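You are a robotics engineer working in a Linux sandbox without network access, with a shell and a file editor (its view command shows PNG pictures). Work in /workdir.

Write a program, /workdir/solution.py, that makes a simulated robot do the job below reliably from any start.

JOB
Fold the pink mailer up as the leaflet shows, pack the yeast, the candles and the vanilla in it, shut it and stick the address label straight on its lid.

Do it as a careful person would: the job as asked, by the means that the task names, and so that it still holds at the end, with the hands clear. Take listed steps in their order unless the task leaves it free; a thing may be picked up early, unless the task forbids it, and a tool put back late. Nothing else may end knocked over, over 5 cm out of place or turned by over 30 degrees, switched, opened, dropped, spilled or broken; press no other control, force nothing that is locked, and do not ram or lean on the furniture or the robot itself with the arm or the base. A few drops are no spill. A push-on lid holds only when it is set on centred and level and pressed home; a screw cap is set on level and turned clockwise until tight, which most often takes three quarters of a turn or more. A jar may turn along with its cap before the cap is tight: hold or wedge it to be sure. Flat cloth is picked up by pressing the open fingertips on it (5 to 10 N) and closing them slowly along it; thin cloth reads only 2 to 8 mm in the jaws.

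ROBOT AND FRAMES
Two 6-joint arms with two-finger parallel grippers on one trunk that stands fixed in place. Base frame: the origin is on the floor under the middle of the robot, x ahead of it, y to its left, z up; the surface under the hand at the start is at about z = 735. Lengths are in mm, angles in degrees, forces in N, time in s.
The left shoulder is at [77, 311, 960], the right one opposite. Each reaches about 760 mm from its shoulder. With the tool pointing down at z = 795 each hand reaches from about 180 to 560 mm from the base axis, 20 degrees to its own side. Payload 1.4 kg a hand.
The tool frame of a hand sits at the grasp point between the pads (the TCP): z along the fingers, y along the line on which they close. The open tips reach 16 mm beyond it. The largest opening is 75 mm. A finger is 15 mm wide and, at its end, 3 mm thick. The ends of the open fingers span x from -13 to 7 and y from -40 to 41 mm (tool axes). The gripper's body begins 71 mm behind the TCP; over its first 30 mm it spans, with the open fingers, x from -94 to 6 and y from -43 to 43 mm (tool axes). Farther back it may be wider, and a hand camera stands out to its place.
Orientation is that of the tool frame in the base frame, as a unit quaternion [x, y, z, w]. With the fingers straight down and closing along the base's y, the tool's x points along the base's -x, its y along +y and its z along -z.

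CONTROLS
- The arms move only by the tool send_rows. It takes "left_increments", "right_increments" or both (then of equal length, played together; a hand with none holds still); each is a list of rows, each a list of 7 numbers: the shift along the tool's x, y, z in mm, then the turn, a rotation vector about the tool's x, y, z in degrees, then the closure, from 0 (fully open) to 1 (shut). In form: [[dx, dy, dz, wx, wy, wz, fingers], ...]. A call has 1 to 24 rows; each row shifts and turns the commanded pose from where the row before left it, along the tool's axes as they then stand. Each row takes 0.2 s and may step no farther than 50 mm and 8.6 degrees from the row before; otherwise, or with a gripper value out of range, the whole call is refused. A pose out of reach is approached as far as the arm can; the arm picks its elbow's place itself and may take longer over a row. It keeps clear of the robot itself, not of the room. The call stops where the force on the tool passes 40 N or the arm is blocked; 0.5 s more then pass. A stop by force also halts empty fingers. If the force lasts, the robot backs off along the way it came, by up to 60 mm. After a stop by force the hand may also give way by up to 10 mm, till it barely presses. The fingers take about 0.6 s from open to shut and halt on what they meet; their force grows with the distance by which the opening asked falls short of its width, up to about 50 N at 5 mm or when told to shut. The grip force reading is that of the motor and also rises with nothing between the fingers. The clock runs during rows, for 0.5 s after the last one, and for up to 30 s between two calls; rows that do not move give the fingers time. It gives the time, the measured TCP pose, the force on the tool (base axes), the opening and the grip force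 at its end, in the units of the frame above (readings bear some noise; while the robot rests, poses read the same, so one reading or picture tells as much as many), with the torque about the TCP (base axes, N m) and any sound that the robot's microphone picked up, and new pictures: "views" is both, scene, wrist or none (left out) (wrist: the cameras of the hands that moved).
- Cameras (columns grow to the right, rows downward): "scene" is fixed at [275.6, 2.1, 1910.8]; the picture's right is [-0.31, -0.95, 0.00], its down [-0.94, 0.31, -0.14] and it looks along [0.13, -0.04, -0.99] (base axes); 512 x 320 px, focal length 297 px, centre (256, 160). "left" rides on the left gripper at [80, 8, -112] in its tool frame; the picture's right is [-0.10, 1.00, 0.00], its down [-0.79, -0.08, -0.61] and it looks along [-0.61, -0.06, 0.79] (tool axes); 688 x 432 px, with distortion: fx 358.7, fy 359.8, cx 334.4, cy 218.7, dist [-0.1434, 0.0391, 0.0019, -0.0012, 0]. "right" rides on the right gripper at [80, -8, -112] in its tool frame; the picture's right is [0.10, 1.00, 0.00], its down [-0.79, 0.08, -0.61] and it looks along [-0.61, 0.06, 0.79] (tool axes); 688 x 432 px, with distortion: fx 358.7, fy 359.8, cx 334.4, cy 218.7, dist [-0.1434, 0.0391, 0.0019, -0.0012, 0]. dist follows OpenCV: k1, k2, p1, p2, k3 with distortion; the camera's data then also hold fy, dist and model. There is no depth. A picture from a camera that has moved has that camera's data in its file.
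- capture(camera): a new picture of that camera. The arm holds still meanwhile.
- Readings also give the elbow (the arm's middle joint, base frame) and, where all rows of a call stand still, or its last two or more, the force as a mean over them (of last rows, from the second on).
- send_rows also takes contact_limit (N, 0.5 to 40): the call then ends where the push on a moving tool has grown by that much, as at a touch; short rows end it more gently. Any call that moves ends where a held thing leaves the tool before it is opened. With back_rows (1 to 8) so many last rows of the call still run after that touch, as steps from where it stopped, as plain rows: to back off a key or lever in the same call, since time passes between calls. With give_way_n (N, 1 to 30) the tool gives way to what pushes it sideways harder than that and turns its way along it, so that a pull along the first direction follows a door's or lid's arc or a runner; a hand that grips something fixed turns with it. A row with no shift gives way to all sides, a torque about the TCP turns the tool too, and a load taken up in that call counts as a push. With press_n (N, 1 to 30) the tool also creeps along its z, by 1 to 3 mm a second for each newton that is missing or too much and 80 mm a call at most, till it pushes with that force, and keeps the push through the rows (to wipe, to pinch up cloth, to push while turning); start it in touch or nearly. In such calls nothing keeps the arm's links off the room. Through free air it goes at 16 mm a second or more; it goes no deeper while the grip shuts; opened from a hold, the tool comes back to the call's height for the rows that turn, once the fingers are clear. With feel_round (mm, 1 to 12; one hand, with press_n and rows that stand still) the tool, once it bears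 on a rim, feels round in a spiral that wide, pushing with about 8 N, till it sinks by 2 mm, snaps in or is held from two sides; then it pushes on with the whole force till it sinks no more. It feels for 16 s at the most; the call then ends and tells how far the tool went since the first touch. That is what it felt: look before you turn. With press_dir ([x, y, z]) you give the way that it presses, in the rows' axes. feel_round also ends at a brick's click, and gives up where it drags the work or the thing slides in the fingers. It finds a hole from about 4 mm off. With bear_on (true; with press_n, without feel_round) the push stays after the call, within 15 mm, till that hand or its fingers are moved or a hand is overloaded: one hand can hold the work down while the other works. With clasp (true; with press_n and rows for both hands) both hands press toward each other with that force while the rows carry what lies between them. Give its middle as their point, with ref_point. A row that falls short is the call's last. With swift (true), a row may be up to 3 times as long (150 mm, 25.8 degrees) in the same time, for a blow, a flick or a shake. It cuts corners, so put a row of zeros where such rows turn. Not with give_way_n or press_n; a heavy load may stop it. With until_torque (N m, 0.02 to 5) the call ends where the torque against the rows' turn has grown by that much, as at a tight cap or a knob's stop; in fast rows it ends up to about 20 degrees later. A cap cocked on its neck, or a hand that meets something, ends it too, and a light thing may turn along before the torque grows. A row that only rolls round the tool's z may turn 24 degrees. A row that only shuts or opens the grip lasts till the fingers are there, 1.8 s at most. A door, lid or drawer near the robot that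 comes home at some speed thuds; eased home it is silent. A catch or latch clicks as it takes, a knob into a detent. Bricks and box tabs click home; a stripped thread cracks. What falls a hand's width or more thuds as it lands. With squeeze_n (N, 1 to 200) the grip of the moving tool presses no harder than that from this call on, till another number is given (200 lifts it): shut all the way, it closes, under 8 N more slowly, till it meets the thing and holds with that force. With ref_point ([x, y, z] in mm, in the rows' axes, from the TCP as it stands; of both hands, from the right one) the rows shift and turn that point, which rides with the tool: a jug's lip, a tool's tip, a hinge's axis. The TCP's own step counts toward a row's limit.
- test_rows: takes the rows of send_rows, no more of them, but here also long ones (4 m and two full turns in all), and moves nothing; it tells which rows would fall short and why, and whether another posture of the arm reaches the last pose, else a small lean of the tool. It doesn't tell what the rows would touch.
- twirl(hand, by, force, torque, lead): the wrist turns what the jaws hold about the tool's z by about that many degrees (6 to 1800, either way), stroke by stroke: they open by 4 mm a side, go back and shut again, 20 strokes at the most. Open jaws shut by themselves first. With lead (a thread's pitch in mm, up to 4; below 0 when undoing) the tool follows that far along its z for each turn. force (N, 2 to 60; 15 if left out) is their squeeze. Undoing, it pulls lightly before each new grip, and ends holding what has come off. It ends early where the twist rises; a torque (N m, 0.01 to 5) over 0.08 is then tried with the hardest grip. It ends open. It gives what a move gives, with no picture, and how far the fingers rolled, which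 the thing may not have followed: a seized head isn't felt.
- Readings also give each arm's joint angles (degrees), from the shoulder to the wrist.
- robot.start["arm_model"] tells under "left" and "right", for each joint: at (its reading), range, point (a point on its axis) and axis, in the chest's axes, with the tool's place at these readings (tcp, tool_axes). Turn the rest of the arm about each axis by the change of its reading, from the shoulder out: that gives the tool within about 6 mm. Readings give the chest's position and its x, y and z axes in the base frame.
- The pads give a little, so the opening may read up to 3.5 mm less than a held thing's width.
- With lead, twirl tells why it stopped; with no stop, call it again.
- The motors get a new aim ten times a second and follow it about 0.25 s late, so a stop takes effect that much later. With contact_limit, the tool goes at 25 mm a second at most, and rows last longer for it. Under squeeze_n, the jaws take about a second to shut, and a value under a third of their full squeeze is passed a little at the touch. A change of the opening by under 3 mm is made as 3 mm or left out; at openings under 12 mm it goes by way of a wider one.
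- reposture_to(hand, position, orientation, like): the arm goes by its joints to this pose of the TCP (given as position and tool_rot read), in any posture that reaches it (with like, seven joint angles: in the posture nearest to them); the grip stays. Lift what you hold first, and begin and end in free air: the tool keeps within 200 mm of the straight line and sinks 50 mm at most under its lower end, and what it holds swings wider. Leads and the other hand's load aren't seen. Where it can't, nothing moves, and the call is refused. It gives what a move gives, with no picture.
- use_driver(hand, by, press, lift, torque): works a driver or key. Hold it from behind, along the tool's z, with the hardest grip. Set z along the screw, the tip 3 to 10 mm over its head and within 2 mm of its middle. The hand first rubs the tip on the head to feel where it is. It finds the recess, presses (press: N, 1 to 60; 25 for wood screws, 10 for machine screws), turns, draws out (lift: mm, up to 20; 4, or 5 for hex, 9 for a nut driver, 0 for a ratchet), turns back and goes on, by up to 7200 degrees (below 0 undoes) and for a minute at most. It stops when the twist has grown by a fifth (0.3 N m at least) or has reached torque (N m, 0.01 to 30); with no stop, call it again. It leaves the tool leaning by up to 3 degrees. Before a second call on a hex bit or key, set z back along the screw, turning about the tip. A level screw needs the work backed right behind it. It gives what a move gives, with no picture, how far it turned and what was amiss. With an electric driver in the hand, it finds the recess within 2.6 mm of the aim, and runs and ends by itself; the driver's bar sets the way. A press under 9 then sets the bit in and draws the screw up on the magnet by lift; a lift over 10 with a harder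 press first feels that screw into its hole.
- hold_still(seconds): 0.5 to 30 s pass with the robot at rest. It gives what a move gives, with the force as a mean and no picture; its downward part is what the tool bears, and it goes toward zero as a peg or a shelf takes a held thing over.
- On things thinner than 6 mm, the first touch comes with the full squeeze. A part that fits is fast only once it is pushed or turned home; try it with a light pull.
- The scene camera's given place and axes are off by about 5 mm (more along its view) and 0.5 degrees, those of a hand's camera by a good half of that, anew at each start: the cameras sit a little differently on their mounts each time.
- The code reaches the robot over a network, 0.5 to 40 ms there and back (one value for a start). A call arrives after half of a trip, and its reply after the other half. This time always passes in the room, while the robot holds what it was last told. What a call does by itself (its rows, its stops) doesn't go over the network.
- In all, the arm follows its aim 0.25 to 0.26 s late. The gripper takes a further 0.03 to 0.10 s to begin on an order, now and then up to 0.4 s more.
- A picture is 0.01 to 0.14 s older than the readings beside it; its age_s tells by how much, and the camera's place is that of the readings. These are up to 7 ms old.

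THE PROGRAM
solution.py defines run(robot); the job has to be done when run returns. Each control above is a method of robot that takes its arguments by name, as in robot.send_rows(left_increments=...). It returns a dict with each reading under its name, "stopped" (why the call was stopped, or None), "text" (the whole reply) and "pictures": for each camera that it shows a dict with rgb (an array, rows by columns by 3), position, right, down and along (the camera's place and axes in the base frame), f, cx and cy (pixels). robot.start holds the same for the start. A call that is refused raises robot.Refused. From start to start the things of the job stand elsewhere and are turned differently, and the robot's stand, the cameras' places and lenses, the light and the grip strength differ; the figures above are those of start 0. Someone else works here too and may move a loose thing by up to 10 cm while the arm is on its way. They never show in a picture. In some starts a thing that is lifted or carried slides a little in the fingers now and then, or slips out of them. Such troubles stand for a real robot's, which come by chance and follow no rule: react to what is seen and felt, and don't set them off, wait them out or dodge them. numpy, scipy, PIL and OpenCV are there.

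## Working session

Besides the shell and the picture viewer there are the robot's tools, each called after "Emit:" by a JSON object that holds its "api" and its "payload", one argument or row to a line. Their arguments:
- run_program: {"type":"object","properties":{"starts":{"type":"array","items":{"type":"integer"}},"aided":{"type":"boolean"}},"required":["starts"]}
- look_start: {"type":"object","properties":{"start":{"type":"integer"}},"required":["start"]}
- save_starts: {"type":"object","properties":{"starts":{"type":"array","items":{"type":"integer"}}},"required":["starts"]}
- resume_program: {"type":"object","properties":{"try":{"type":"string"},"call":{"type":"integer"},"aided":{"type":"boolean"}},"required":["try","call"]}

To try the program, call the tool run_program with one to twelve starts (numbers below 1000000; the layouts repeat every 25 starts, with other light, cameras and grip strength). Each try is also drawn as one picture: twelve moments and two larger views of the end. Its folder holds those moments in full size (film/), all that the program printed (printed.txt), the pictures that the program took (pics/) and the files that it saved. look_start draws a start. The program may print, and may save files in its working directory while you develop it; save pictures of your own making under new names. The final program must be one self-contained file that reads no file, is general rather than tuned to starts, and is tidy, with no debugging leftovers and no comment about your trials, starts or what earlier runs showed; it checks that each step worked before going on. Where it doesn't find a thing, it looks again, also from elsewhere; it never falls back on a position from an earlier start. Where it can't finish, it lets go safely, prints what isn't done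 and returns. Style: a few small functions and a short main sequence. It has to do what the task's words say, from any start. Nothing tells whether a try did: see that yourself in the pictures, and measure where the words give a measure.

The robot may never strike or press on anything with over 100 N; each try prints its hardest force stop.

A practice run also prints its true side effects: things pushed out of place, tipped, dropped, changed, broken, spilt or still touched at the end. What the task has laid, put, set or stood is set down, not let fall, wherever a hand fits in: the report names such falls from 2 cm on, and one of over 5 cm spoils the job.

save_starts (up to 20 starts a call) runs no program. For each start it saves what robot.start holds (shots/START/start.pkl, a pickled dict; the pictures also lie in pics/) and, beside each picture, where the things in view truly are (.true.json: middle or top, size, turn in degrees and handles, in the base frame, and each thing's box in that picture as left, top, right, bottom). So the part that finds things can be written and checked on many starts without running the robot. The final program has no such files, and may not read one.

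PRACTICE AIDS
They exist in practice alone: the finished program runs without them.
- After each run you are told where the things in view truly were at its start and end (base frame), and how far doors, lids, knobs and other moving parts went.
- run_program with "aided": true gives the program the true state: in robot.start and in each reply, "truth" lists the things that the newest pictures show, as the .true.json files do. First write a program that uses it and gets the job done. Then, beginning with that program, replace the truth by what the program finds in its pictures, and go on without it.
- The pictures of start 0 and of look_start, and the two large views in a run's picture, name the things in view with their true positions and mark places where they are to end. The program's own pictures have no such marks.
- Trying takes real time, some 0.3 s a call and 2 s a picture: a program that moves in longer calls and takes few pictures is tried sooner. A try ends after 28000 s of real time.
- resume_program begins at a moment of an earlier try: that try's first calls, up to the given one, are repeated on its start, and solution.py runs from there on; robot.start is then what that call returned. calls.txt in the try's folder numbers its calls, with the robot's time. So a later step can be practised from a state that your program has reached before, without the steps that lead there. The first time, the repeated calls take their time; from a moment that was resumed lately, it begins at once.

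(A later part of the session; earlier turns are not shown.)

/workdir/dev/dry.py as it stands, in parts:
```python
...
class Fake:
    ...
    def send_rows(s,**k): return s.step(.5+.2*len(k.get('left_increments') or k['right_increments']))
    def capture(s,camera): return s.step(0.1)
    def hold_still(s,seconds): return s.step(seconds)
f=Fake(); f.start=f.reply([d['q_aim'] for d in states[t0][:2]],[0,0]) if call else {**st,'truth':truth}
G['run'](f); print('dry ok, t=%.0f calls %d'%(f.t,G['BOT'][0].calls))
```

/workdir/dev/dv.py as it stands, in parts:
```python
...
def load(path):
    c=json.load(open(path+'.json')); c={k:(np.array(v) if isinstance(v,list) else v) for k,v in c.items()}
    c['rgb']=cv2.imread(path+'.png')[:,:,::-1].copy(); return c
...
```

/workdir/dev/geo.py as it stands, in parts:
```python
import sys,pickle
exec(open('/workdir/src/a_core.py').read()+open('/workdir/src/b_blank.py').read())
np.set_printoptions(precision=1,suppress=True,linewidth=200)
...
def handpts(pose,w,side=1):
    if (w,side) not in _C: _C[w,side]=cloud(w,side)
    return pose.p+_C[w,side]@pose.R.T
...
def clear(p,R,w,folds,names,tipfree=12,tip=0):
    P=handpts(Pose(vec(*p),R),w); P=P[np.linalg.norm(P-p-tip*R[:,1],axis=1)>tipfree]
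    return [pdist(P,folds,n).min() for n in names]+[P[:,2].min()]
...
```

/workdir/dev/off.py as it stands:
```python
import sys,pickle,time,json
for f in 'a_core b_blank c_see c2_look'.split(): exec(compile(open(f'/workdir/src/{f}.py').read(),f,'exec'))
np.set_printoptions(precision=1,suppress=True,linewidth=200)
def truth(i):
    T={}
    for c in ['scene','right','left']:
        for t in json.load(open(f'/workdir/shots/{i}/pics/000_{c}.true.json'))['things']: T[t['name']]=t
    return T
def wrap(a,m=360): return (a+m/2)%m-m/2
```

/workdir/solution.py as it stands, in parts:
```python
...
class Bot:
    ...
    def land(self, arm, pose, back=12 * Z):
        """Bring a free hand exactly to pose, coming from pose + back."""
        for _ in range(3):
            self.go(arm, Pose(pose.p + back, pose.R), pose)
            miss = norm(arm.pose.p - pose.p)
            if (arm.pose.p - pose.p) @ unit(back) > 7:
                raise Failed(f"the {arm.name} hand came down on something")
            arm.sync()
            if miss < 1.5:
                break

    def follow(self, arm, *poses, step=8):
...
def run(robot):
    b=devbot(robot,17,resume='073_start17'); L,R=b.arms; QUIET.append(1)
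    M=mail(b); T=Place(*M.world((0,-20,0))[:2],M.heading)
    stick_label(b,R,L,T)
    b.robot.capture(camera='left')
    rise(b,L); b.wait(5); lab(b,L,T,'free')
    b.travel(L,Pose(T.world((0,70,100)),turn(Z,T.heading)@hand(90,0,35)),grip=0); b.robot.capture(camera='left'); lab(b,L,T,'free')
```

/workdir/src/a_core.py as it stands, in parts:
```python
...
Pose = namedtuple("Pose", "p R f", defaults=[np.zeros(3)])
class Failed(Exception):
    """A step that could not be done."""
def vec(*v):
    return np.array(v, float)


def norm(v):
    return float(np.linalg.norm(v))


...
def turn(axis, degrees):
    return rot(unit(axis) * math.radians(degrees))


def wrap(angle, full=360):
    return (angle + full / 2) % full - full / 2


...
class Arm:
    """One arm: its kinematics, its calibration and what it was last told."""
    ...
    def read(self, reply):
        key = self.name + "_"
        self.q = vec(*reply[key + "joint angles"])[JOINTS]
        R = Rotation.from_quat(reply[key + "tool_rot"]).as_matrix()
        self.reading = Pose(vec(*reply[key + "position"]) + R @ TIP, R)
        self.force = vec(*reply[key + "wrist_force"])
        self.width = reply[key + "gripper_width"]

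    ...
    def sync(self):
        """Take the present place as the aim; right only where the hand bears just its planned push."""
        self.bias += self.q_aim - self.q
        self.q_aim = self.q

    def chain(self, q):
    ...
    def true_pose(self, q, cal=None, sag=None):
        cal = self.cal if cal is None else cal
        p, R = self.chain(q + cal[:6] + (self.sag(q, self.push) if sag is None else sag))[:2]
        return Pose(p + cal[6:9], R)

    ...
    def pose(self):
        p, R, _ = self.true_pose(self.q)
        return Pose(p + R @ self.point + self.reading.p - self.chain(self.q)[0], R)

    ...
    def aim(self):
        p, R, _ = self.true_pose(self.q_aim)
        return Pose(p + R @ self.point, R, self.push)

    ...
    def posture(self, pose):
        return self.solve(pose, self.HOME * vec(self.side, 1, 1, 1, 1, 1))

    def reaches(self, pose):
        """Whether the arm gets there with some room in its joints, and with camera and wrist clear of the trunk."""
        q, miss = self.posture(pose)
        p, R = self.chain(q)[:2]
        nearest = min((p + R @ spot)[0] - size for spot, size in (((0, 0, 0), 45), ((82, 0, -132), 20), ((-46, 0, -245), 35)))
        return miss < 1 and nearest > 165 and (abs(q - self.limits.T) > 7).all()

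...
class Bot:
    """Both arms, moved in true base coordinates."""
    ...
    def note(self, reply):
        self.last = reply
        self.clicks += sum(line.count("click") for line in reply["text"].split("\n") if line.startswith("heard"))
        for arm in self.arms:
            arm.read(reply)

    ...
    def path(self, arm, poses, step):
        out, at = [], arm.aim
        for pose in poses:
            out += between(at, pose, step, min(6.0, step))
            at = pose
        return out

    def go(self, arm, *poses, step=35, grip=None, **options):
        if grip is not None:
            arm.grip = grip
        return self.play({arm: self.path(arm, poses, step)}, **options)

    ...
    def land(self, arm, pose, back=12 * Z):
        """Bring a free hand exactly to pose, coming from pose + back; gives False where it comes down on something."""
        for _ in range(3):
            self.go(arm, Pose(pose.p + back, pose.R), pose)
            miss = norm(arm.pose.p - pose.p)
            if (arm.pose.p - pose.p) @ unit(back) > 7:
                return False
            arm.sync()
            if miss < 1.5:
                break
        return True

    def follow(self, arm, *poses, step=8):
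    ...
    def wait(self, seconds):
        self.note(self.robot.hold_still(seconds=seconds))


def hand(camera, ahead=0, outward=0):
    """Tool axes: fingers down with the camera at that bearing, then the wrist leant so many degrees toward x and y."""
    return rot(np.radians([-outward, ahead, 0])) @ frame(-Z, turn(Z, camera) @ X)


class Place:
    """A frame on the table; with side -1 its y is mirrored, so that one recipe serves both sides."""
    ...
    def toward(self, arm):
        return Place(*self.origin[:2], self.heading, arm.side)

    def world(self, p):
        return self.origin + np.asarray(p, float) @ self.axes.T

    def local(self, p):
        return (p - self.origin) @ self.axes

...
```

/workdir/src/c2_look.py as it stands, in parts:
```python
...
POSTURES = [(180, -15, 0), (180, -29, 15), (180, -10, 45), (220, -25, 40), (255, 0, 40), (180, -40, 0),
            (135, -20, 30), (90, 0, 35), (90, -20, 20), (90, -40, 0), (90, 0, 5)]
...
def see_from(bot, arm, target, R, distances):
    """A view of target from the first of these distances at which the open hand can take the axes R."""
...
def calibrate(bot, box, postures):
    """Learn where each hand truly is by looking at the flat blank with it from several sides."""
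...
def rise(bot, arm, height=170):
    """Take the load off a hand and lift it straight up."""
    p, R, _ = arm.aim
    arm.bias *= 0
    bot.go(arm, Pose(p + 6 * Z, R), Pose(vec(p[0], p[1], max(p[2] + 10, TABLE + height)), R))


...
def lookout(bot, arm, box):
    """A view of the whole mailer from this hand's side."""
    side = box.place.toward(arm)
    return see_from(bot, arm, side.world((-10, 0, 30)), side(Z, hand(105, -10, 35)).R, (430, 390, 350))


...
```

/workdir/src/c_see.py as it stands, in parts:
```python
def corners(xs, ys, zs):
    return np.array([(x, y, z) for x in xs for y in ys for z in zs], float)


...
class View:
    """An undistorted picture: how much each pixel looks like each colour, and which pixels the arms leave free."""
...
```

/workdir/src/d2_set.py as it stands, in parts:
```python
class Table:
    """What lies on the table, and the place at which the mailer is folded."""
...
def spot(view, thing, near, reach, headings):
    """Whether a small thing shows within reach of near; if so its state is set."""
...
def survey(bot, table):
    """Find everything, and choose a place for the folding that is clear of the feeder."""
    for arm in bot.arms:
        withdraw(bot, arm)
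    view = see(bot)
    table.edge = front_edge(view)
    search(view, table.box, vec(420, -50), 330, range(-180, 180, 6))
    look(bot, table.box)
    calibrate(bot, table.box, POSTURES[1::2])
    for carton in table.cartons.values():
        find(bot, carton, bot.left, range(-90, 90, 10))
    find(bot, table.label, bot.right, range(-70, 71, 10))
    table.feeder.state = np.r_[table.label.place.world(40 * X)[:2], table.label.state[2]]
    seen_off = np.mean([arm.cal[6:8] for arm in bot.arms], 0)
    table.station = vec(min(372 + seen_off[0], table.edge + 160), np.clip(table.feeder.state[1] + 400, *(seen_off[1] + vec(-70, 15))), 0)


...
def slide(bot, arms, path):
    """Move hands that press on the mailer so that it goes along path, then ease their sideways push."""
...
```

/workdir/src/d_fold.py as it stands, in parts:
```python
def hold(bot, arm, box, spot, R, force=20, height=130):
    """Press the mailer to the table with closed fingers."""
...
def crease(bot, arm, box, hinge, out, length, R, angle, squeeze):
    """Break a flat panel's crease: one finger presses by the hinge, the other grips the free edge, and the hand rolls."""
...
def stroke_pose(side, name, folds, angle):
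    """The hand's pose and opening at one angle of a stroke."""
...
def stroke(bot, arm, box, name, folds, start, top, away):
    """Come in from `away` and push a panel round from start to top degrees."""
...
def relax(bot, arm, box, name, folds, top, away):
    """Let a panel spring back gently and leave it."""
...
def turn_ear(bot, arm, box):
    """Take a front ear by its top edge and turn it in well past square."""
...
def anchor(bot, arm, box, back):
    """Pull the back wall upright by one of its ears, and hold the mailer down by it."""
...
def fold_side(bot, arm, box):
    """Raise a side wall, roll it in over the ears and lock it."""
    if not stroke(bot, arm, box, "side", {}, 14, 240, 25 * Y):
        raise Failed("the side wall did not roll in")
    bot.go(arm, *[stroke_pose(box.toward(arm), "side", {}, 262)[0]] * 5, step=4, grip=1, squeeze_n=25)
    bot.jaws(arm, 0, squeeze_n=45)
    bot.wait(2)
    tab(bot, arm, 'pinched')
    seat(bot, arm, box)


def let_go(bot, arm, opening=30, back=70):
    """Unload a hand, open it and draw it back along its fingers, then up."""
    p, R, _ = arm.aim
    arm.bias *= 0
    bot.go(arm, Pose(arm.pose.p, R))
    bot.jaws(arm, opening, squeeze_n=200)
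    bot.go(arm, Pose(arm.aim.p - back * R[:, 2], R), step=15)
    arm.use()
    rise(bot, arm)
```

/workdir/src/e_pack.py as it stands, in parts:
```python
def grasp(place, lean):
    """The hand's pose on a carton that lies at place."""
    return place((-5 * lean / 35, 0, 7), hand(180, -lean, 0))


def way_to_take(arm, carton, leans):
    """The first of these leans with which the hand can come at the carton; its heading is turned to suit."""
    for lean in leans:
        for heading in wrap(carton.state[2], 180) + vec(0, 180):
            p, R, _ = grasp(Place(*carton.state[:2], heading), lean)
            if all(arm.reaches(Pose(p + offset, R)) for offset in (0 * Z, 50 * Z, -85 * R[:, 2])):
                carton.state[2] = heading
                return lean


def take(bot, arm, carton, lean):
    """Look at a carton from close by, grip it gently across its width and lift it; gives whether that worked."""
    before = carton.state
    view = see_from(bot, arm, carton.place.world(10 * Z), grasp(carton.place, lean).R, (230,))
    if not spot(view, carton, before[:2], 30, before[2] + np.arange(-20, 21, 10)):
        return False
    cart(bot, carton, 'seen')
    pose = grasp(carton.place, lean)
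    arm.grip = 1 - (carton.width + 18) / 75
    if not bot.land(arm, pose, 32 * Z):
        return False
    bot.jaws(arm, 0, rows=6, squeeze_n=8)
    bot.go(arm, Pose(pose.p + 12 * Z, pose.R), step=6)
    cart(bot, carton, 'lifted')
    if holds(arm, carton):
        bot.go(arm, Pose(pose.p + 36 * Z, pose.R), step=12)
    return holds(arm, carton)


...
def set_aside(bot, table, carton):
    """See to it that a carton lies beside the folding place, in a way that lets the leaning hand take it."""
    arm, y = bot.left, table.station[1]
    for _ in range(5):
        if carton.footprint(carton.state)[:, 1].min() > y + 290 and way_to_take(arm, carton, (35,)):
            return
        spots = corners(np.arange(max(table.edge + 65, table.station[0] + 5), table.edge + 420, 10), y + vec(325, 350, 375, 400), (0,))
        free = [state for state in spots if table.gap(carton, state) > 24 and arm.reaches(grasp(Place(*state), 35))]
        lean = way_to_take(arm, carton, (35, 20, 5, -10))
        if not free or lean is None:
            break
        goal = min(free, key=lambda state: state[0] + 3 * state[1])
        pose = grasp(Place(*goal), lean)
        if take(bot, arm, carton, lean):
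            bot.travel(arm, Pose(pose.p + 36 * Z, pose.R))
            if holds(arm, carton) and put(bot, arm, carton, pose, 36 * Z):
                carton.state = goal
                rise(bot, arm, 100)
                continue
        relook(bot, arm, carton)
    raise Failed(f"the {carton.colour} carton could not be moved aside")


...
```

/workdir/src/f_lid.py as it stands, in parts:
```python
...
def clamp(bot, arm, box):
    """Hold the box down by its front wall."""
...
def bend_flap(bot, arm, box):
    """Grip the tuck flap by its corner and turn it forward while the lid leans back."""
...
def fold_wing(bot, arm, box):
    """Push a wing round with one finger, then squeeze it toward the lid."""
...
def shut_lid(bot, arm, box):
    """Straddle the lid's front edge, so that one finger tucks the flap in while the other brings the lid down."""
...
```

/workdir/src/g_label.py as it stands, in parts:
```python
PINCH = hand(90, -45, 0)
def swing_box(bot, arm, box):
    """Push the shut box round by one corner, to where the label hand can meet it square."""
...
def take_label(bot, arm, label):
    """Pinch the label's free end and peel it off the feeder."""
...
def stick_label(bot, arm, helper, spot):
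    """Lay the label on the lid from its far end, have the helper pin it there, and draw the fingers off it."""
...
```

```bash
cd /workdir; python3 - <<'E'
s=open('/workdir/src/a_core.py').read()
s=s.replace('''coming from pose + back; gives False where it comes down on something."""''','''coming from pose + back."""''')
s=s.replace('''                return False
            arm.sync()
            if miss < 1.5:
                break
        return True
''','''                raise Failed(f"the {arm.name} hand came down on something")
            arm.sync()
            if miss < 1.5:
                break
''')
open('/workdir/src/a_core.py','w').write(s)
s=open('/workdir/src/e_pack.py').read()
s=s.replace('''    if not bot.land(arm, pose, 32 * Z):
        return False
''','''    try:
        bot.land(arm, pose, 32 * Z)
    except Failed:
        return False
''')
open('/workdir/src/e_pack.py','w').write(s)
s=open('/workdir/src/d2_set.py').read()
s=s.replace("< 76]","< 52]").replace("table.station = vec(min(372 + seen_off[0], table.edge + 160),","table.station = vec(np.clip(372 + seen_off[0], table.edge + 72, table.edge + 160),")
open('/workdir/src/d2_set.py','w').write(s)
s=open('/workdir/src/g_label.py').read()
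s=s.replace('''    rise(bot, arm)
    lab(bot, arm, spot, 'off')
''','''    rise(bot, arm)
    lab(bot, arm, spot, 'off')


def dab(bot, arm, spot):
    """Press the label down along its length with closed fingers."""
    R = hand(170, -5, 35)
    arm.bias *= 0
    for x in (36, 18, 7, -4, -15, -26, -37):
        top = vec(x, 0, 72)
        bot.go(arm, Pose(arm.pose.p + 8 * Z, arm.aim.R), spot(top + 8 * Z, R), spot(top, R), spot(top, R, -9 * Z), step=5)
        lab(bot, arm, spot, 'dab %d' % x)
    rise(bot, arm)
''')
open('/workdir/src/g_label.py','w').write(s)
E
cat > src/h_main.py <<'E'


def recalibrate(bot, table):
    calibrate(bot, table.box, POSTURES)


def break_creases(bot, table):
    """Bend up the inner walls and the back wall far enough for a finger to get under them."""
    box = table.box
    for arm in bot.arms:
        print('held', crease(bot, arm, box.place, (0, 174), (0, 1), 67, hand(180, -15, 0), 42, 20))
        box["inner", arm.side] = 21
        look(bot, box, *bot.arms)
    print('held', crease(bot, bot.right, box.place, (61.5, 114), (1, 0), 65.5, hand(90, 0, 0), 52, 20))
    box["back"] = 21
    look(bot, box, *bot.arms)


def lift_back(bot, table):
    """Raise the back wall and lid part way, which leaves room to push the mailer on from the robot."""
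    box, (left, right) = table.box, bot.arms
    hold(bot, left, box.place, (5, 10), hand(90, -20, 15))
    print('stroke', stroke(bot, right, box.place, "back", {}, 10, 90, 40 * Y))
    bot.wait(2)
    relax(bot, right, box.place, "back", {}, 90, vec(0, 60, 20))
    box["back"] = 43
    lookout(bot, right, box)
    goal = vec(408 + np.mean([arm.cal[6] for arm in bot.arms]), *box.state[1:3])
    slide(bot, [left], np.linspace(box.state[:3], goal, 4))
    box.state[:3] = goal
    rise(bot, left)
    look(bot, box, *bot.arms)


def raise_front(bot, table):
    box, (left, right) = table.box, bot.arms
    print('held', crease(bot, right, box.place, (-61.5, 60), (-1, 0), 69, hand(90, 0, 18), 41, 20))
    box["front"] = 20
    look(bot, box, *bot.arms)
    hold(bot, left, box.place, (32, 30), hand(90, 0, 35))
    print('stroke', stroke(bot, right, box.place, "front", {}, 12, 150, -20 * X))
    bot.wait(5)
    relax(bot, right, box.place, "front", {}, 150, vec(-15, 0, 20))
    box["front"], box["front ear", 1], box["front ear", -1] = 87, -14, -14
    for arm in (right, left):
        rise(bot, arm)
    look(bot, box, *bot.arms)


def raise_back(bot, table):
    box, (left, right) = table.box, bot.arms
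    hold(bot, left, box.place, (-5, 150), hand(180, 0, 40))
    print('stroke', stroke(bot, right, box.place, "back", {}, 30, 136, 40 * Y))
    bot.wait(5)
    relax(bot, right, box.place, "back", {}, 136, vec(0, 60, 20))
    box["back"] = 76
    rise(bot, left)
    look(bot, box, *bot.arms)


def turn_back_ears(bot, table):
    box = table.box
    for arm, holder in (bot.arms, bot.arms[::-1]):
        hold(bot, holder, box.place, (0, 22), hand(90, 0, 30), height=170)
        print('stroke', stroke(bot, arm, box.place, "back ear", {"back": 69}, -15, 157, vec(5, 45, 35)))
        bot.wait(4)
        relax(bot, arm, box.place, "back ear", {"back": 69}, 157, vec(0, 30, 40))
        box["back"], box["back ear", arm.side] = 66, 89
        for each in (arm, holder):
            rise(bot, each)
        look(bot, box, *bot.arms)


def locked(box, side):
    for name in ("front", "back", ("front ear", side), ("back ear", side), ("outer", side), ("top", side), ("inner", side)):
        box[name] = 90


def left_side(bot, table):
    box, (left, right) = table.box, bot.arms
    anchor(bot, right, box.place, 66)
    box["back"] = 87
    turn_ear(bot, left, box.place)
    box["front ear", 1] = 90
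    look(bot, box, left)
    fold_side(bot, left, box.place)
    locked(box, 1)
    left.sync()


def right_side(bot, table):
    box, (left, right) = table.box, bot.arms
    let_go(bot, right)
    look(bot, box, right)
    turn_ear(bot, right, box.place)
    box["front ear", -1] = 90
    look(bot, box, right)
    fold_side(bot, right, box.place)
    locked(box, -1)
    for arm in (right, left):
        let_go(bot, arm)


def fold_flap(bot, table):
    box, (left, right) = table.box, bot.arms
    look(bot, box, *bot.arms)
    clamp(bot, right, box.place)
    bend_flap(bot, left, box.place)
    box["flap"], box["lid"] = 66, -9
    bot.go(left, Pose(left.aim.p + 90 * Y, left.aim.R))


def fold_wings(bot, table):
    box, (left, right) = table.box, bot.arms
    look(bot, box, left)
    fold_wing(bot, left, box.place)
    box["wing", 1] = 92
    let_go(bot, right, 45, 50)
    look(bot, box, *bot.arms)
    clamp(bot, left, box.place)
    fold_wing(bot, right, box.place)
    box["wing", -1] = 92
    let_go(bot, left, 45, 50)
    look(bot, box, *bot.arms)


def shut(bot, table):
    box = table.box
    shut_lid(bot, bot.right, box.place)
    box["lid"], box["flap"] = 91, 88
    look(bot, box, *bot.arms)


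def swing(bot, table):
    box = table.box
    swing_box(bot, bot.right, box.place)
    box.state[:3] += (52, 18, 23)
    look(bot, box, *bot.arms)


def label_box(bot, table):
    box, label, (left, right) = table.box, table.label, bot.arms
    view = see_from(bot, right, label.place.world(75 * Z), label.place(Z, PINCH).R, (250,))
    print('label', spot(view, label, label.state[:2], 110, range(-60, 61, 10)))
    cart(bot, label, 'label')
    take_label(bot, right, label.place)
    place = Place(*box.place.world(-20 * Y)[:2], box.state[2])
    stick_label(bot, right, left, place)
    lookout(bot, right, box)
    dab(bot, left, place)
    look(bot, box, *bot.arms)


STEPS = (survey, clear_station, bring_to_station, recalibrate, break_creases, lift_back, raise_front, raise_back, turn_back_ears,
         left_side, right_side, pack, fold_flap, fold_wings, shut, swing, label_box)
E
cat > dev/dt.py <<'E'


np.set_printoptions(precision=1, suppress=True, linewidth=200)
import pickle,time,traceback,glob
LONG={'front':'front wall','back':'back wall','lid':'lid','flap':'tuck flap'}; ABBR={'front':'F','back':'B','lid':'lid','flap':'flap'}
for s_,w_ in((1,'left'),(-1,'right')):
    for k_,l_,a_ in(('front ear','front ear','e%sF'),('back ear','back ear','e%sB'),('wing','lid wing','w%s'),('outer','outer wall','%so'),('top','wall top','%st'),('inner','inner wall','%si')):
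        LONG[k_,s_]=w_+' '+l_; ABBR[k_,s_]=a_%w_[0].upper()
SHORT={'pink mailer '+LONG[k]:ABBR[k] for k in LONG}
D=dict(calls=0,T={},age={},off=(np.zeros(2),np.zeros(2),0.),truth=False,looks=0,table=None,verbose=True)
_print=print
def print(*a):
    with open('log.txt','a') as f: _print(*a,file=f)
def ang(n):
    t=D['T'].get('pink mailer '+LONG[n]); return t['now'] if t else 0.
def toworld(x,y,h):
    a,b,d=D['off']; return np.r_[b+(turn(Z,d)@vec(x-a[0],y-a[1],0))[:2],wrap(h+d)]
def truebox(raw=False):
    T,A=D['T'],D['age']; l,r='pink mailer left wall top','pink mailer right wall top'
    if A.get('pink mailer',-1)>=min(A.get(l,-1),A.get(r,-1)): t=T['pink mailer']; v=(*t['centre'][:2],t['yaw']+90)
    else: l,r=vec(*T[l]['pivot']),vec(*T[r]['pivot']); v=(*(l+r)[:2]/2,math.degrees(math.atan2(r[0]-l[0],l[1]-r[1])))
    return vec(*v) if raw else toworld(*v)
def tr(b):
    o=[]; done=all(ang((k,s))>80 for k in('top',) for s in(1,-1))
    for t in b.last.get('truth') or []:
        if 'now' in t and abs(t['now'])>1.9 and not(done and 86<t['now']<94 and ('wall' in t['name'] or 'ear' in t['name'])): o.append('%s=%.0f'%(SHORT.get(t['name'],t['name']),t['now']))
    return ' '.join(['M%.0f,%.0f y%.0f t%s'%(*truebox(),D['T'].get('pink mailer',{}).get('tilt'))]+sorted(o)) if D['T'] else ''
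def show(b,arm,F,tag='',aim=None):
    i=lambda v:','.join('%.0f'%x for x in v)
    print('  #%d'%D['calls'],tag,arm.name[0],'tip',i(F.local(arm.pose.p)),'err',i(F.local(arm.pose.p)-F.local((aim or arm.aim).p)),'F',i(F.axes.T@arm.force),'w',arm.width,tr(b))
def tab(b,arm,tag):
    if not D['T']: return
    a,t,i=[ang((k,arm.side)) for k in('outer','top','inner')]
    r=np.radians(np.cumsum([a,t,i])); y=98.5+np.cos(r)@[69,7,68.5]; z=np.sin(r)@[69,7,68.5]
    print('  #%d'%D['calls'],tag,'w',arm.width,'F',arm.force,'at',Place(*truebox()).toward(arm).local(arm.pose.p),a,t,i,'tab %.1f %.1f'%(y,z),'clicks',b.clicks)
NAMES={'yellow':'yeast','blue':'candles','green':'vanilla','white':'address label'}
def cart(b,c,tag):
    t=D['T'].get(NAMES[c.colour])
    if not t: return
    w=toworld(*t['centre'][:2],t['yaw']+90); M=Place(*truebox())
    print('  #%d'%D['calls'],tag,t['name'],'est',c.state,'off',c.state[:2]-w[:2],'%.1f'%wrap(c.state[2]-w[2],180),'z',t['centre'][2],'tilt',t['tilt'],'w',b.left.width,'inbox',M.local(vec(*w[:2],0))[:2],'%.0f'%wrap(w[2]-M.heading,180))
def lab(b,arm,P,tag):
    t=D['T'].get('address label')
    if not t: return
    w=toworld(*t['centre'][:2],t['yaw']+90)
    print('  #%d'%D['calls'],tag,'tip',P.local(arm.pose.p),'F',arm.force,'w',arm.width,P.local(vec(*w[:2],t['centre'][2])),'yaw %.1f'%wrap(w[2]-P.heading),'tilt',t['tilt'],t['foot_top_z'])
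KEEP=('q_aim','push','bias','lag','grip','point','cal','sent','q','reading','width','force')
def armstate(a): return {k:(tuple(v) if isinstance(v,Pose) else v if np.isscalar(v) else v.copy()) for k in KEEP for v in[getattr(a,k)]}
def setarm(a,d): a.__dict__.update({k:Pose(*v) if isinstance(v,tuple) else v for k,v in d.items()})
def things(t): return [t.box,t.label,t.feeder,*t.cartons.values()]
SEEN=[]
_see,_look,_adjust=see,look,adjust
def see(b,arm=None):
    v=_see(b,arm); p=dict(b.last['pictures'][arm.name if arm else 'scene']); p['rgb']=cv2.imencode('.png',np.asarray(p['rgb']))[1]
    SEEN.append((p,[armstate(a) for a in b.arms],arm.name if arm else None)); return v
def adjust(arm,views,box):
    s=_adjust(arm,views,box); print('cal',arm.name,len(views),'%.2f'%s,arm.cal)
    if D['T']: t=truebox(True); D['off']=(t[:2],box.state[:2].copy(),wrap(box.state[2]-t[2]))
    return s
def look(b,box,*arms,**k):
    SEEN.clear(); before=box.state.copy(); t0=time.time(); err=None
    try: _look(b,box,*arms,**k)
    except Failed as e: err=e
    D['looks']+=1; true=np.r_[truebox(),[ang(n) for n in box.FOLDS]] if D['T'] else None
    pickle.dump((SEEN,before,true,D['step']),open('look%02d.pkl'%D['looks'],'wb'))
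    if D['T']:
        d=wrap(box.state-true)
        print('#%d look%d'%(D['calls'],D['looks']),box.state[:3],'off',d[:3],' '.join('%s=%.0f%s'%(ABBR[n],t,'(%+.0f)'%e if abs(e)>2.5 else '') for n,t,e in zip(box.FOLDS,true[3:],d[3:]) if abs(t)>1.9 or abs(e)>2.5),err or '')
        if D['truth'] and D['step'] not in('survey','clear_station','bring_to_station','recalibrate'): box.state=true; err=None
    else: print('#%d look%d'%(D['calls'],D['looks']),box.state,err or '')
    if err: raise err
    return box.place
def devrun(robot,resume=None,stop=None,truth=False,steps=None):
    class Shim: pass
    steps=steps or STEPS; s=Shim(); table=Table(); first=0; points={}
    if resume:
        run_=glob.glob('/workdir/runs/%s*'%resume)[0]; s.start=pickle.load(open(run_+'/start.pkl','rb')); points=pickle.load(open(run_+'/points.pkl','rb'))
        name=min(points,key=lambda k:(round(abs(points[k]['t']-robot.start['time_s']),1),-points[k]['i'])); P=points[name]; print('resume',name,P['t'],robot.start['time_s'])
        first=[f.__name__ for f in steps].index(name); points={k:v for k,v in points.items() if v['i']<P['i']}
    else: s.start=robot.start
    pickle.dump(dict(s.start),open('start.pkl','wb')); b=Bot(s); note=b.note
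    def rec(r):
        note(r)
        for t in r.get('truth') or []: D['T'][t['name']]=t; D['age'][t['name']]=D['calls']
        for l in r['text'].split('\n'):
            if l and not l.startswith(('left','right','time_s','chest','truth','stops so','picture','scene')): print('  #%d TEXT'%D['calls'],l[:200])
    b.note=rec; rec({**robot.start,'text':''})
    if resume:
        for a,d in zip(b.arms,P['arms']): setarm(a,d)
        for t,v in zip(things(table),P['things']): t.state=v
        table.edge,table.station=P['table']; D.update(P['D'])
    class Count:
        Refused=getattr(robot,'Refused',Exception)
        def __getattr__(s,n):
            D['calls']+=1; return getattr(robot,n)
    b.robot=Count(); D['truth']=truth; D['bot']=b; D['table']=table
    for i,step in list(enumerate(steps))[first:]:
        D['step']=n=step.__name__
        points[n]=dict(i=i,t=b.last['time_s'],arms=[armstate(a) for a in b.arms],things=[t.state.copy() for t in things(table)],table=(table.edge,table.station),D=pickle.loads(pickle.dumps({k:D[k] for k in('calls','T','age','off','looks')})))
        pickle.dump(points,open('points.pkl','wb')); print('== %s  resume call %d  t=%.0f'%(n,D['calls']+1,b.last['time_s']))
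        if n==stop: break
        try: step(b,table)
        except Failed as e:
            print('FAILED',n,'#%d'%D['calls'],e,[f.name for f in traceback.extract_tb(e.__traceback__)][1:],tr(b)); _print('FAILED',n,e); return
        if n=='survey':
            print('edge',table.edge,'station',table.station)
            for c in things(table)[3:]+[table.label]: cart(b,c,'found')
    print('END t=%.0f'%b.last['time_s'],tr(b))
E
cat > mk.sh <<'E'
#!/bin/sh
# mk.sh "devrun arguments" [extra dev file]
cat src/a_core.py src/b_blank.py src/c_see.py src/c2_look.py src/d_fold.py src/d2_set.py src/e_pack.py src/f_lid.py src/g_label.py src/h_main.py dev/dt.py $2 > solution.py
printf '\n\ndef run(robot):\n    devrun(robot,%s)\n' "$1" >> solution.py
E
cat > dev/dry2.py <<'E'
"""whole-sequence dry run without vision: python3 dev/dry2.py LAYOUT.. (env DX,DY,DH shift the box at each look)"""
import sys,pickle,os,json,numpy as np
os.makedirs('/workdir/tmp/dry',exist_ok=True); os.chdir('/workdir/tmp/dry')
geo={}; exec(open('/workdir/dev/geo.py').read(),geo)
def one(s):
    open('log.txt','w').close()
    G={}; exec(compile(open('/workdir/solution.py').read(),'solution.py','exec'),G); D=G['D']; vec=G['vec']
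    st=pickle.load(open('/workdir/shots/%d/start.pkl'%s,'rb')); st.pop('truth',None); T={}
    for c in ['scene','right','left']:
        for t in json.load(open(f'/workdir/shots/{s}/pics/000_{c}.true.json'))['things']: T[t['name']]=t
    arms=[G['Arm'](n,st) for n in('left','right')]; v0=G['View'](st['pictures']['scene'],arms); warn={}
    def flag(k,v):
        f=sys._getframe(); names=[]
        while f: names.append(f.f_code.co_name); f=f.f_back
        who=[n for n in names if n not in('flag','send','play','go','travel','send_rows','land','follow','jaws','<listcomp>','<dictcomp>','check','command','see_from','<lambda>')][0]
        k=(D['step'],who,k); warn[k]=min(v,warn.get(k,1e9))
    class Fake:
        t=0; start=st
        def step(s,dt):
            s.t+=dt; b=D['bot']; r=dict(time_s=s.t,stopped=None,text='heard: click' if D['step'].endswith('side') and np.linalg.norm(b.left.push+b.right.push)>29 else '',pictures={})
            for a in b.arms:
                q=a.q_aim; p,R=a.chain(q)[:2]; k=a.name+'_'
                r.update({k+'joint angles':list(np.insert(q,2,0)),k+'tool_rot':G['Rotation'].from_matrix(R).as_quat(),k+'position':p-R@G['TIP'],k+'wrist_force':[0,0,0],k+'gripper_width':round(max(2.5,75*(1-a.grip)),1)})
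            return r
        def send_rows(s,**k): return s.step(.5+.2*len(k.get('left_increments') or k['right_increments']))
        def hold_still(s,seconds): return s.step(seconds)
    pics=[0]
    def see(b,arm=None): pics[0]+=1; return v0
    def search(view,th,*a):
        if not th.state.any(): t=T[G['NAMES'].get(th.colour,'pink mailer')]; th.state=np.r_[*t['centre'][:2],G['wrap'](t['yaw']+90),th.state[3:]]
        return 1
    def look(b,box,*arms,**k):
        for a in arms:
            if not G['lookout'](b,a,box): flag('no lookout '+a.name,0)
        pics[0]+=1
        if D['step'] in('recalibrate','lift_back') and not D.get(D['step']): D[D['step']]=1; box.state[:3]+=[float(os.environ.get(k,0)) for k in('DX','DY','DH')]*np.array([1,*[D['step']=='recalibrate']*2])
        return box.place
    G.update(see=see,search=search,look=look,refine=lambda *a,**k:1,adjust=lambda a,v,b:(G['print']('views',len(v)),1)[1],holds=lambda *a:True)
    cmd=G['Arm'].command; last={}
    def command(a,pose):
        out=cmd(a,pose); q=a.q_aim; m=np.minimum(q-a.limits[:,0],a.limits[:,1]-q)
        if m.min()<5: flag('%s J%d'%(a.name[0],m.argmin()),m.min())
        w=round(75*(1-a.grip)/5)*5; P=geo['handpts'](G['Pose'](out.p+out.R@G['TIP'],out.R),w,a.side); near=P[abs(P[:,1])<300,0]
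        if len(near) and near.min()<162: flag(a.name[0]+' keepout',near.min())
        p,R,_=a.true_pose(q); P=np.vstack([geo['handpts'](G['Pose'](p,R),w,a.side),geo['armpts'](a,q)]); last[a.side]=P[::3]; tb=D['table']
        if len(last)==2:
            d=G['cdist'](*last.values()).min()
            if d<20: flag('hands',d)
        if tb.feeder.state.any():
            L=tb.feeder.place.local(P); d=np.linalg.norm(np.maximum(abs(L-[0,0,37.5])-[59,60,37.5],0),axis=1).min()
            if d<10: flag('feeder',d)
        if tb.edge and P[:,0].max()>tb.edge+480: flag('leaflet',tb.edge+500-P[:,0].max())
        if sys._getframe(3).f_code.co_name=='travel' or sys._getframe(2).f_code.co_name=='travel':
            if tb.box.state.any():
                L=tb.box.place.local(P); F=dict(zip(tb.box.FOLDS,tb.box.state[3:]))
                if (abs(L[:,1])<280).any():
                    d={n:geo['pdist'](L,F,n).min() for n in G['PANELS']}; n=min(d,key=d.get)
                    if d[n]<14: flag('%s %s'%(a.name[0],n),d[n])
        return out
    G['Arm'].command=command; G['_print']=lambda *a,**k:print(*a,**k) if k else None
    f=Fake(); G['run'](f); log=open('log.txt').read().split('\n')
    print('##',s,'t=%.0f calls %d pics %d'%(f.t,D['calls'],pics[0]),*[l for l in log if l.startswith(('edge','FAILED'))],'views',*[l[6:] for l in log if l.startswith('views')])
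    print('  ','; '.join('%s/%s %s %.0f'%(*k,v) for k,v in warn.items()))
for s in sys.argv[1:]: one(int(s))
E
sh mk.sh ""; time python3 dev/dry2.py 17
```

```text
## 17 t=114 calls 94 pics 21 edge 244 station [372.   -9.6   0. ] FAILED clear_station #94 the blue carton could not be moved aside ['clear_station', 'set_aside']  views 4 4
   
real	0m3.431s
user	0m3.272s
sys	0m0.099s
```

```bash
cd /workdir; cat > tmp/t3.py <<'E'
exec(open('dev/off.py').read()); exec(open('src/e_pack.py').read())
st=pickle.load(open('shots/17/start.pkl','rb')); a=Arm('left',st)
print(a.limits.T)
for y in(250,320,400):
  for x in(360,380,400,430,500,580,640):
    p,R,_=grasp(Place(x,y,0),35); o=[]
    for off in(0*Z,50*Z,-85*R[:,2]):
        q,m=a.posture(Pose(p+off,R)); o.append('%d %s'%(a.reaches(Pose(p+off,R)),q.round().astype(int)))
    print(x,y,*o)
E
python3 tmp/t3.py
```

```text
[[-148.  -88.    2.  -88.    2. -118.]
 [ 173.  118.  175.   88.  178.  118.]]
360 250 1 [ 12  17 155 -27  97  10] 1 [ 12   2 152  -9  97  10] 0 [ 16 -14 159   0  99  13]
380 250 1 [ 11  19 150 -25  97   9] 1 [ 11   6 147  -9  97   9] 1 [ 14  -9 156  -2  98  12]
400 250 1 [ 11  22 145 -23  96   9] 1 [ 11  10 143  -8  96   9] 1 [ 13  -4 152  -3  97  11]
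430 250 1 [ 10  25 138 -19  95   8] 1 [ 10  15 136  -6  95   8] 1 [ 11   2 145  -3  97   9]
500 250 1 [  8  35 120 -11  94   6] 1 [  8  26 118   0  94   6] 1 [  9  15 129   0  95   7]
580 250 1 [ 6 47 96  1 94  5] 1 [ 6 40 94 10 94  5] 1 [  7  29 108   7  94   6]
640 250 1 [ 6 58 73 13 93  5] 1 [ 6 53 71 20 93  5] 1 [ 6 40 89 15 94  5]
360 320 1 [ -5  16 156 -28  87  -4] 1 [ -5   1 153 -10  87  -4] 0 [ -6 -16 161   0  86  -5]
380 320 1 [ -5  19 151 -26  87  -4] 1 [ -5   5 149 -10  87  -4] 1 [ -6 -10 157  -2  87  -5]
400 320 1 [ -4  21 146 -24  88  -3] 1 [ -4   9 144  -9  88  -3] 1 [ -5  -5 153  -3  87  -4]
430 320 1 [ -4  25 139 -20  88  -3] 1 [ -4  14 137  -7  88  -3] 1 [ -5   1 146  -3  87  -4]
500 320 1 [ -3  34 121 -11  88  -3] 1 [ -3  26 119  -1  88  -3] 1 [ -4  15 130  -1  88  -3]
580 320 1 [-3 46 97  1 89 -2] 1 [-3 40 95  9 89 -2] 1 [ -3  29 109   6  88  -2]
640 320 1 [-2 57 74 12 89 -2] 1 [-2 52 72 20 89 -2] 1 [-2 40 90 14 89 -2]
360 400 1 [-24  18 151 -23  77 -20] 1 [-24   5 148  -7  77 -20] 0 [-29  -9 155   2  74 -25]
380 400 1 [-22  21 146 -21  78 -18] 1 [-22   9 144  -6  78 -18] 1 [-27  -5 151   0  75 -22]
400 400 1 [-20  23 142 -19  78 -17] 1 [-20  12 139  -6  78 -17] 1 [-24  -1 148  -1  76 -20]
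430 400 1 [-19  27 135 -16  79 -15] 1 [-19  17 133  -4  79 -15] 1 [-22   5 142  -1  78 -18]
500 400 1 [-15  36 117  -8  81 -13] 1 [-15  28 115   2  81 -13] 1 [-17  17 126   2  80 -14]
580 400 1 [-13  48  93   3  83 -10] 1 [-13  42  91  11  83 -10] 1 [-14  31 105   9  82 -12]
640 400 1 [-11  60  69  15  84  -9] 1 [-11  54  67  22  84  -9] 1 [-12  42  86  17  83 -10]
```

```bash
cd /workdir; python3 - <<'E'
s=open('src/e_pack.py').read()
s=s.replace('''def way_to_take(arm, carton, leans):''','''def can_come_at(arm, place, lean):
    p, R, _ = grasp(place, lean)
    return all(arm.reaches(Pose(p + offset, R)) for offset in (0 * Z, 50 * Z, -85 * R[:, 2]))


def way_to_take(arm, carton, leans):''')
s=s.replace('''            p, R, _ = grasp(Place(*carton.state[:2], heading), lean)
            if all(arm.reaches(Pose(p + offset, R)) for offset in (0 * Z, 50 * Z, -85 * R[:, 2])):
''','''            if can_come_at(arm, Place(*carton.state[:2], heading), lean):
''')
s=s.replace('''        spots = corners(np.arange(max(table.edge + 65, table.station[0] + 5), table.edge + 420, 10), y + vec(325, 350, 375, 400), (0,))
        free = [state for state in spots if table.gap(carton, state) > 24 and arm.reaches(grasp(Place(*state), 35))]
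        lean = way_to_take(arm, carton, (35, 20, 5, -10))
        if not free or lean is None:
            break
        goal = min(free, key=lambda state: state[0] + 3 * state[1])
''','''        spots = sorted(corners(table.edge + np.arange(65, 420, 10), y + vec(325, 350, 375, 400), (0,)), key=lambda state: state[0] + 3 * state[1])
        goal = next((state for state in spots if table.gap(carton, state) > 24 and can_come_at(arm, Place(*state - 15 * X), 35)), None)
        lean = way_to_take(arm, carton, (35, 20, 5, -10))
        if goal is None or lean is None:
            break
''')
open('src/e_pack.py','w').write(s)
E
sh mk.sh ""; time python3 dev/dry2.py 17
```

```text
## 17 t=960 calls 600 pics 103 edge 244 station [372.   -9.6   0. ] views 4 4 10 10
   raise_front/stroke r keepout 152; raise_front/stroke hands 5; raise_front/relax hands 5; right_side/stroke feeder 0; label_box/take_label feeder 8
real	0m21.927s
user	0m22.032s
sys	0m0.076s
```

```bash
cd /workdir; cat > tmp/t4.py <<'E'
exec(open('dev/geo.py').read()); exec(open('src/d_fold.py').read())
S=Place(0,0,0,-1)
for ang,away in((14,25),(14,0),(22,0),(35,0),(52,0)):
    (p,R,_),w=stroke_pose(S,'side',{},ang); P=handpts(Pose(p+S.axes@vec(0,away,0),R),0,-1); L=S.local(P); L=L[L[:,2]<80]; k=L[:,1].argmax()
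    print(ang,away,S.local(p),L[k],L[L[:,1]>L[k,1]-15][:,0].min(),L[L[:,1]>L[k,1]-15][:,0].max())
E
python3 tmp/t4.py; grep -n "side 2[0-9] r\|side 3[0-9] r" runs/058_start17/log.txt | cut -c1-140; tail -20 runs/058_start17/printed.txt | cut -c1-300; python3 - <<'E'
import sys; sys.path.insert(0,'/workdir/dev'); from dv import *
for i in range(25):
    T=truth(i); L=T['address label']; h=np.radians(L['yaw']+90); print(i,np.round(np.array(L['centre'][:2])+40*np.array([np.cos(h),np.sin(h)])),round(L['yaw']+90),end=' | ')
E
```

```text
14 25 [-10.  238.4   8. ] [-19.3 345.   76.5] -42.84011893308959 44.082830904948004
14 0 [-10.  238.4   8. ] [-19.3 320.   76.5] -42.84011893308959 44.082830904948004
22 0 [-10.  236.2   8. ] [-19.3 317.8  76.5] -42.84011893308959 44.082830904948004
35 0 [-10.  228.2  31.9] [-35.6 298.2  76.1] -35.612433546969896 -35.612433546969896
52 0 [-10.  211.4  58.6] [-23.  232.9  77.8] -23.046263651260514 4.863892533972162
7:#239 side 27 r tip -13,235,12 err -3,1,-6 F 1,1,-1 w 0.0 M424,-32,737 y1 t0 B=90 F=89 Lo=90 Lt=91 Ri=21 eLF=90
8:#240 side 27 r tip -13,233,16 err -3,-0,-2 F -1,-0,-1 w 0.0 M424,-32,736 y1 t0 B=90 F=89 Lo=90 Lt=91 Ri=23 eLF=90 eRF=90
Traceback (most recent call last):
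  File "solution.py", line 618, in run
    b.travel(L,Pose(M.world([-20,60,200]),hand(180,0,0))); robot.capture(camera='left')
    ~~~~~~~~^^^^^^^^^^^^^^^^^^^^^^^^^^^^^^^^^^^^^^^^^^^^^
  File "solution.py", line 243, in travel
    raise Failed(f"the {arm.name} hand does not reach {pose.p.round()}")
<run_path>.Failed: the left hand does not reach [403.  29. 935.]
0 [ 418. -469.] -35 | 1 [ 529. -446.] 10 | 2 [ 561. -534.] -24 | 3 [ 509. -416.] 21 | 4 [ 652. -435.] 17 | 5 [ 605. -460.] -10 | 6 [ 579. -508.] -5 | 7 [ 487. -481.] -4 | 8 [ 591. -436.] -12 | 9 [ 506. -532.] 21 | 10 [ 420. -511.] -28 | 11 [ 576. -387.] -7 | 12 [ 357. -490.] -14 | 13 [ 566. -571.] -4 | 14 [ 446. -492.] 18 | 15 [ 558. -520.] 2 | 16 [ 479. -435.] -36 | 17 [ 472. -410.] -8 | 18 [ 505. -373.] 10 | 19 [ 645. -476.] 22 | 20 [ 513. -582.] -2 | 21 [ 429. -413.] 22 | 22 [ 485. -539.] -22 | 23 [ 604. -490.] 20 | 24 [ 496. -530.] 37 | 
```

```bash
cd /workdir; sed -i 's/table.feeder.state\[1\] + 400, \*(seen_off\[1\] + vec(-70, 15))/table.feeder.state[1] + 415, *(seen_off[1] + vec(-70, 25))/' src/d2_set.py; sed -i 's/"side", {}, 14, 240, 25 \* Y/"side", {}, 14, 240, 18 * Y/' src/d_fold.py; sh mk.sh "truth=True"; cp solution.py tmp/sol_dry.py; sed -i "s#/workdir/solution.py#/workdir/tmp/sol_dry.py#" dev/dry2.py; (OMP_NUM_THREADS=1 nohup python3 dev/dry2.py $(seq 0 24) > tmp/dry.txt 2>&1 &)
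```

```text
(no output)
```

Emit:
{"api": "run_program", "payload": {
  "starts": [1],
  "aided": true
}}

```text
start 1: the program crashed; ended at 4 s after 3 calls; force stops 0; side effects: none; picture: runs/075_start1/film.png
truly, at the start (base frame, mm): pink mailer middle [391.0, -69.0, 736.0], turned -83.0 degrees; yeast middle [578.0, 170.0, 745.0], turned 99.0 degrees; pink mailer inside top [395.0, -68.0, 738.0], turned -83.0 degrees; candles middle [449.0, 262.0, 744.0], turned 11.0 degrees; vanilla middle [396.0, 413.0, 744.0], turned -90.0 degrees; address label middle [490.0, -453.0, 810.0], turned -80.0 degrees; pink mailer left inner wall middle [367.0, 138.0, 736.0], turned to 0.0 degrees (shut 90.0, open 0.0); pink mailer left wall top middle [372.0, 101.0, 736.0], turned to 0.0 degrees (shut 90.0, open 0.0); pink mailer left front ear middle [283.0, 42.0, 736.0], turned to -0.0 degrees (shut 90.0, open 0.0); pink mailer left outer wall middle [376.0, 63.0, 736.0], turned to 0.0 degrees (shut 90.0, open 0.0); pink mailer left back ear middle [471.0, 64.0, 736.0], turned to 0.0 degrees (shut 90.0, open 0.0); pink mailer right inner wall middle [415.0, -276.0, 736.0], turned to 0.0 degrees (shut 90.0, open 0.0); label feeder middle [530.0, -446.0, 772.0], turned -80.0 degrees; pink mailer front wall middle [296.0, -80.0, 736.0], turned to 0.0 degrees (shut 90.0, open 0.0); pink mailer right front ear middle [311.0, -202.0, 736.0], turned to -0.0 degrees (shut 90.0, open 0.0); pink mailer right wall top middle [411.0, -239.0, 736.0], turned to 0.0 degrees (shut 90.0, open 0.0)
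truly, at the end (base frame, mm): pink mailer middle [391.0, -69.0, 736.0], turned -83.0 degrees; yeast middle [578.0, 170.0, 745.0], turned 99.0 degrees; pink mailer inside top [395.0, -68.0, 738.0], turned -83.0 degrees; candles middle [449.0, 262.0, 744.0], turned 11.0 degrees; vanilla middle [396.0, 413.0, 744.0], turned -90.0 degrees; address label middle [490.0, -453.0, 810.0], turned -80.0 degrees; pink mailer right inner wall middle [415.0, -276.0, 736.0], turned to 0.0 degrees (shut 90.0, open 0.0); pink mailer right front ear middle [311.0, -202.0, 736.0], turned to -0.0 degrees (shut 90.0, open 0.0); label feeder middle [530.0, -446.0, 772.0], turned -80.0 degrees; pink mailer right wall top middle [411.0, -239.0, 736.0], turned to 0.0 degrees (shut 90.0, open 0.0); pink mailer right outer wall middle [407.0, -201.0, 736.0], turned to 0.0 degrees (shut 90.0, open 0.0)
truly, parts that move: pink mailer left inner wall turns from 90 (shut) to 0 (open) degrees: 0 at the start, 0 to 0 on the way, 0 at the end; pink mailer left wall top turns from 90 (shut) to 0 (open) degrees: 0 at the start, 0 to 0 on the way, 0 at the end; pink mailer left front ear turns from 90 (shut) to 0 (open) degrees: -0 at the start, -0 to -0 on the way, -0 at the end; pink mailer left outer wall turns from 90 (shut) to 0 (open) degrees: 0 at the start, 0 to 0 on the way, 0 at the end; pink mailer left back ear turns from 90 (shut) to 0 (open) degrees: 0 at the start, 0 to 0 on the way, 0 at the end; pink mailer right inner wall turns from 90 (shut) to 0 (open) degrees: 0 at the start, 0 to 0 on the way, 0 at the end; pink mailer front wall turns from 90 (shut) to 0 (open) degrees: 0 at the start, 0 to 0 on the way, 0 at the end; pink mailer right front ear turns from 90 (shut) to 0 (open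) degrees: -0 at the start, -0 to -0 on the way, -0 at the end
Traceback (most recent call last):
  File "solution.py", line 1556, in run
    devrun(robot,truth=True)
    ~~~~~~^^^^^^^^^^^^^^^^^^
  File "solution.py", line 1546, in devrun
    try: step(b,table)
         ~~~~^^^^^^^^^
  File "solution.py", line 913, in survey
    view = see(bot)
  File "solution.py", line 1498, in see
    v=_see(b,arm); p=dict(b.last['pictures'][arm.name if arm else 'scene']); p['rgb']=cv2.imencode('.png',np.asarray(p['rgb']))[1]
  File "solution.py", line 569, in see
    bot.note(bot.robot.capture(camera=name))
    ~~~~~~~~^^^^^^^^^^^^^^^^^^^^^^^^^^^^^^^^
  File "solution.py", line 1527, in rec
    note(r)
    ~~~~^^^
  File "solution.py", line 209, in note
    arm.read(reply)
    ~~~~~~~~^^^^^^^
  File "solution.py", line 99, in read
    self.q = vec(*reply[key + "joint angles"])[JOINTS]
                  ~~~~~^^^^^^^^^^^^^^^^^^^^^^
KeyError: 'left_joint angles'
```

```bash
cd /workdir; python3 - <<'E'
s=open('src/c2_look.py').read()
s=s.replace('''    bot.note(bot.robot.capture(camera=name))
    return View(bot.last["pictures"][name], bot.arms, arm)''','''    return View(bot.robot.capture(camera=name)["pictures"][name], bot.arms, arm)''')
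open('src/c2_look.py','w').write(s)
s=open('dev/dt.py').read()
s=s.replace("p=dict(b.last['pictures'][arm.name if arm else 'scene'])","p=dict(D['cap']['pictures'][arm.name if arm else 'scene'])")
s=s.replace('''        def __getattr__(s,n):
''','''        def capture(s,camera):
            D['calls']+=1; D['cap']=r=robot.capture(camera=camera)
            for t in r.get('truth') or []: D['T'][t['name']]=t; D['age'][t['name']]=D['calls']
            return r
        def __getattr__(s,n):
''')
s=s.replace("""    for t in b.last.get('truth') or []:
        if 'now'""","""    for t in b.last.get('truth') or []:
        if 'now'""")
open('dev/dt.py','w').write(s)
E
sh mk.sh "truth=True"; cat tmp/dry.txt
```

```text
(no output)
```

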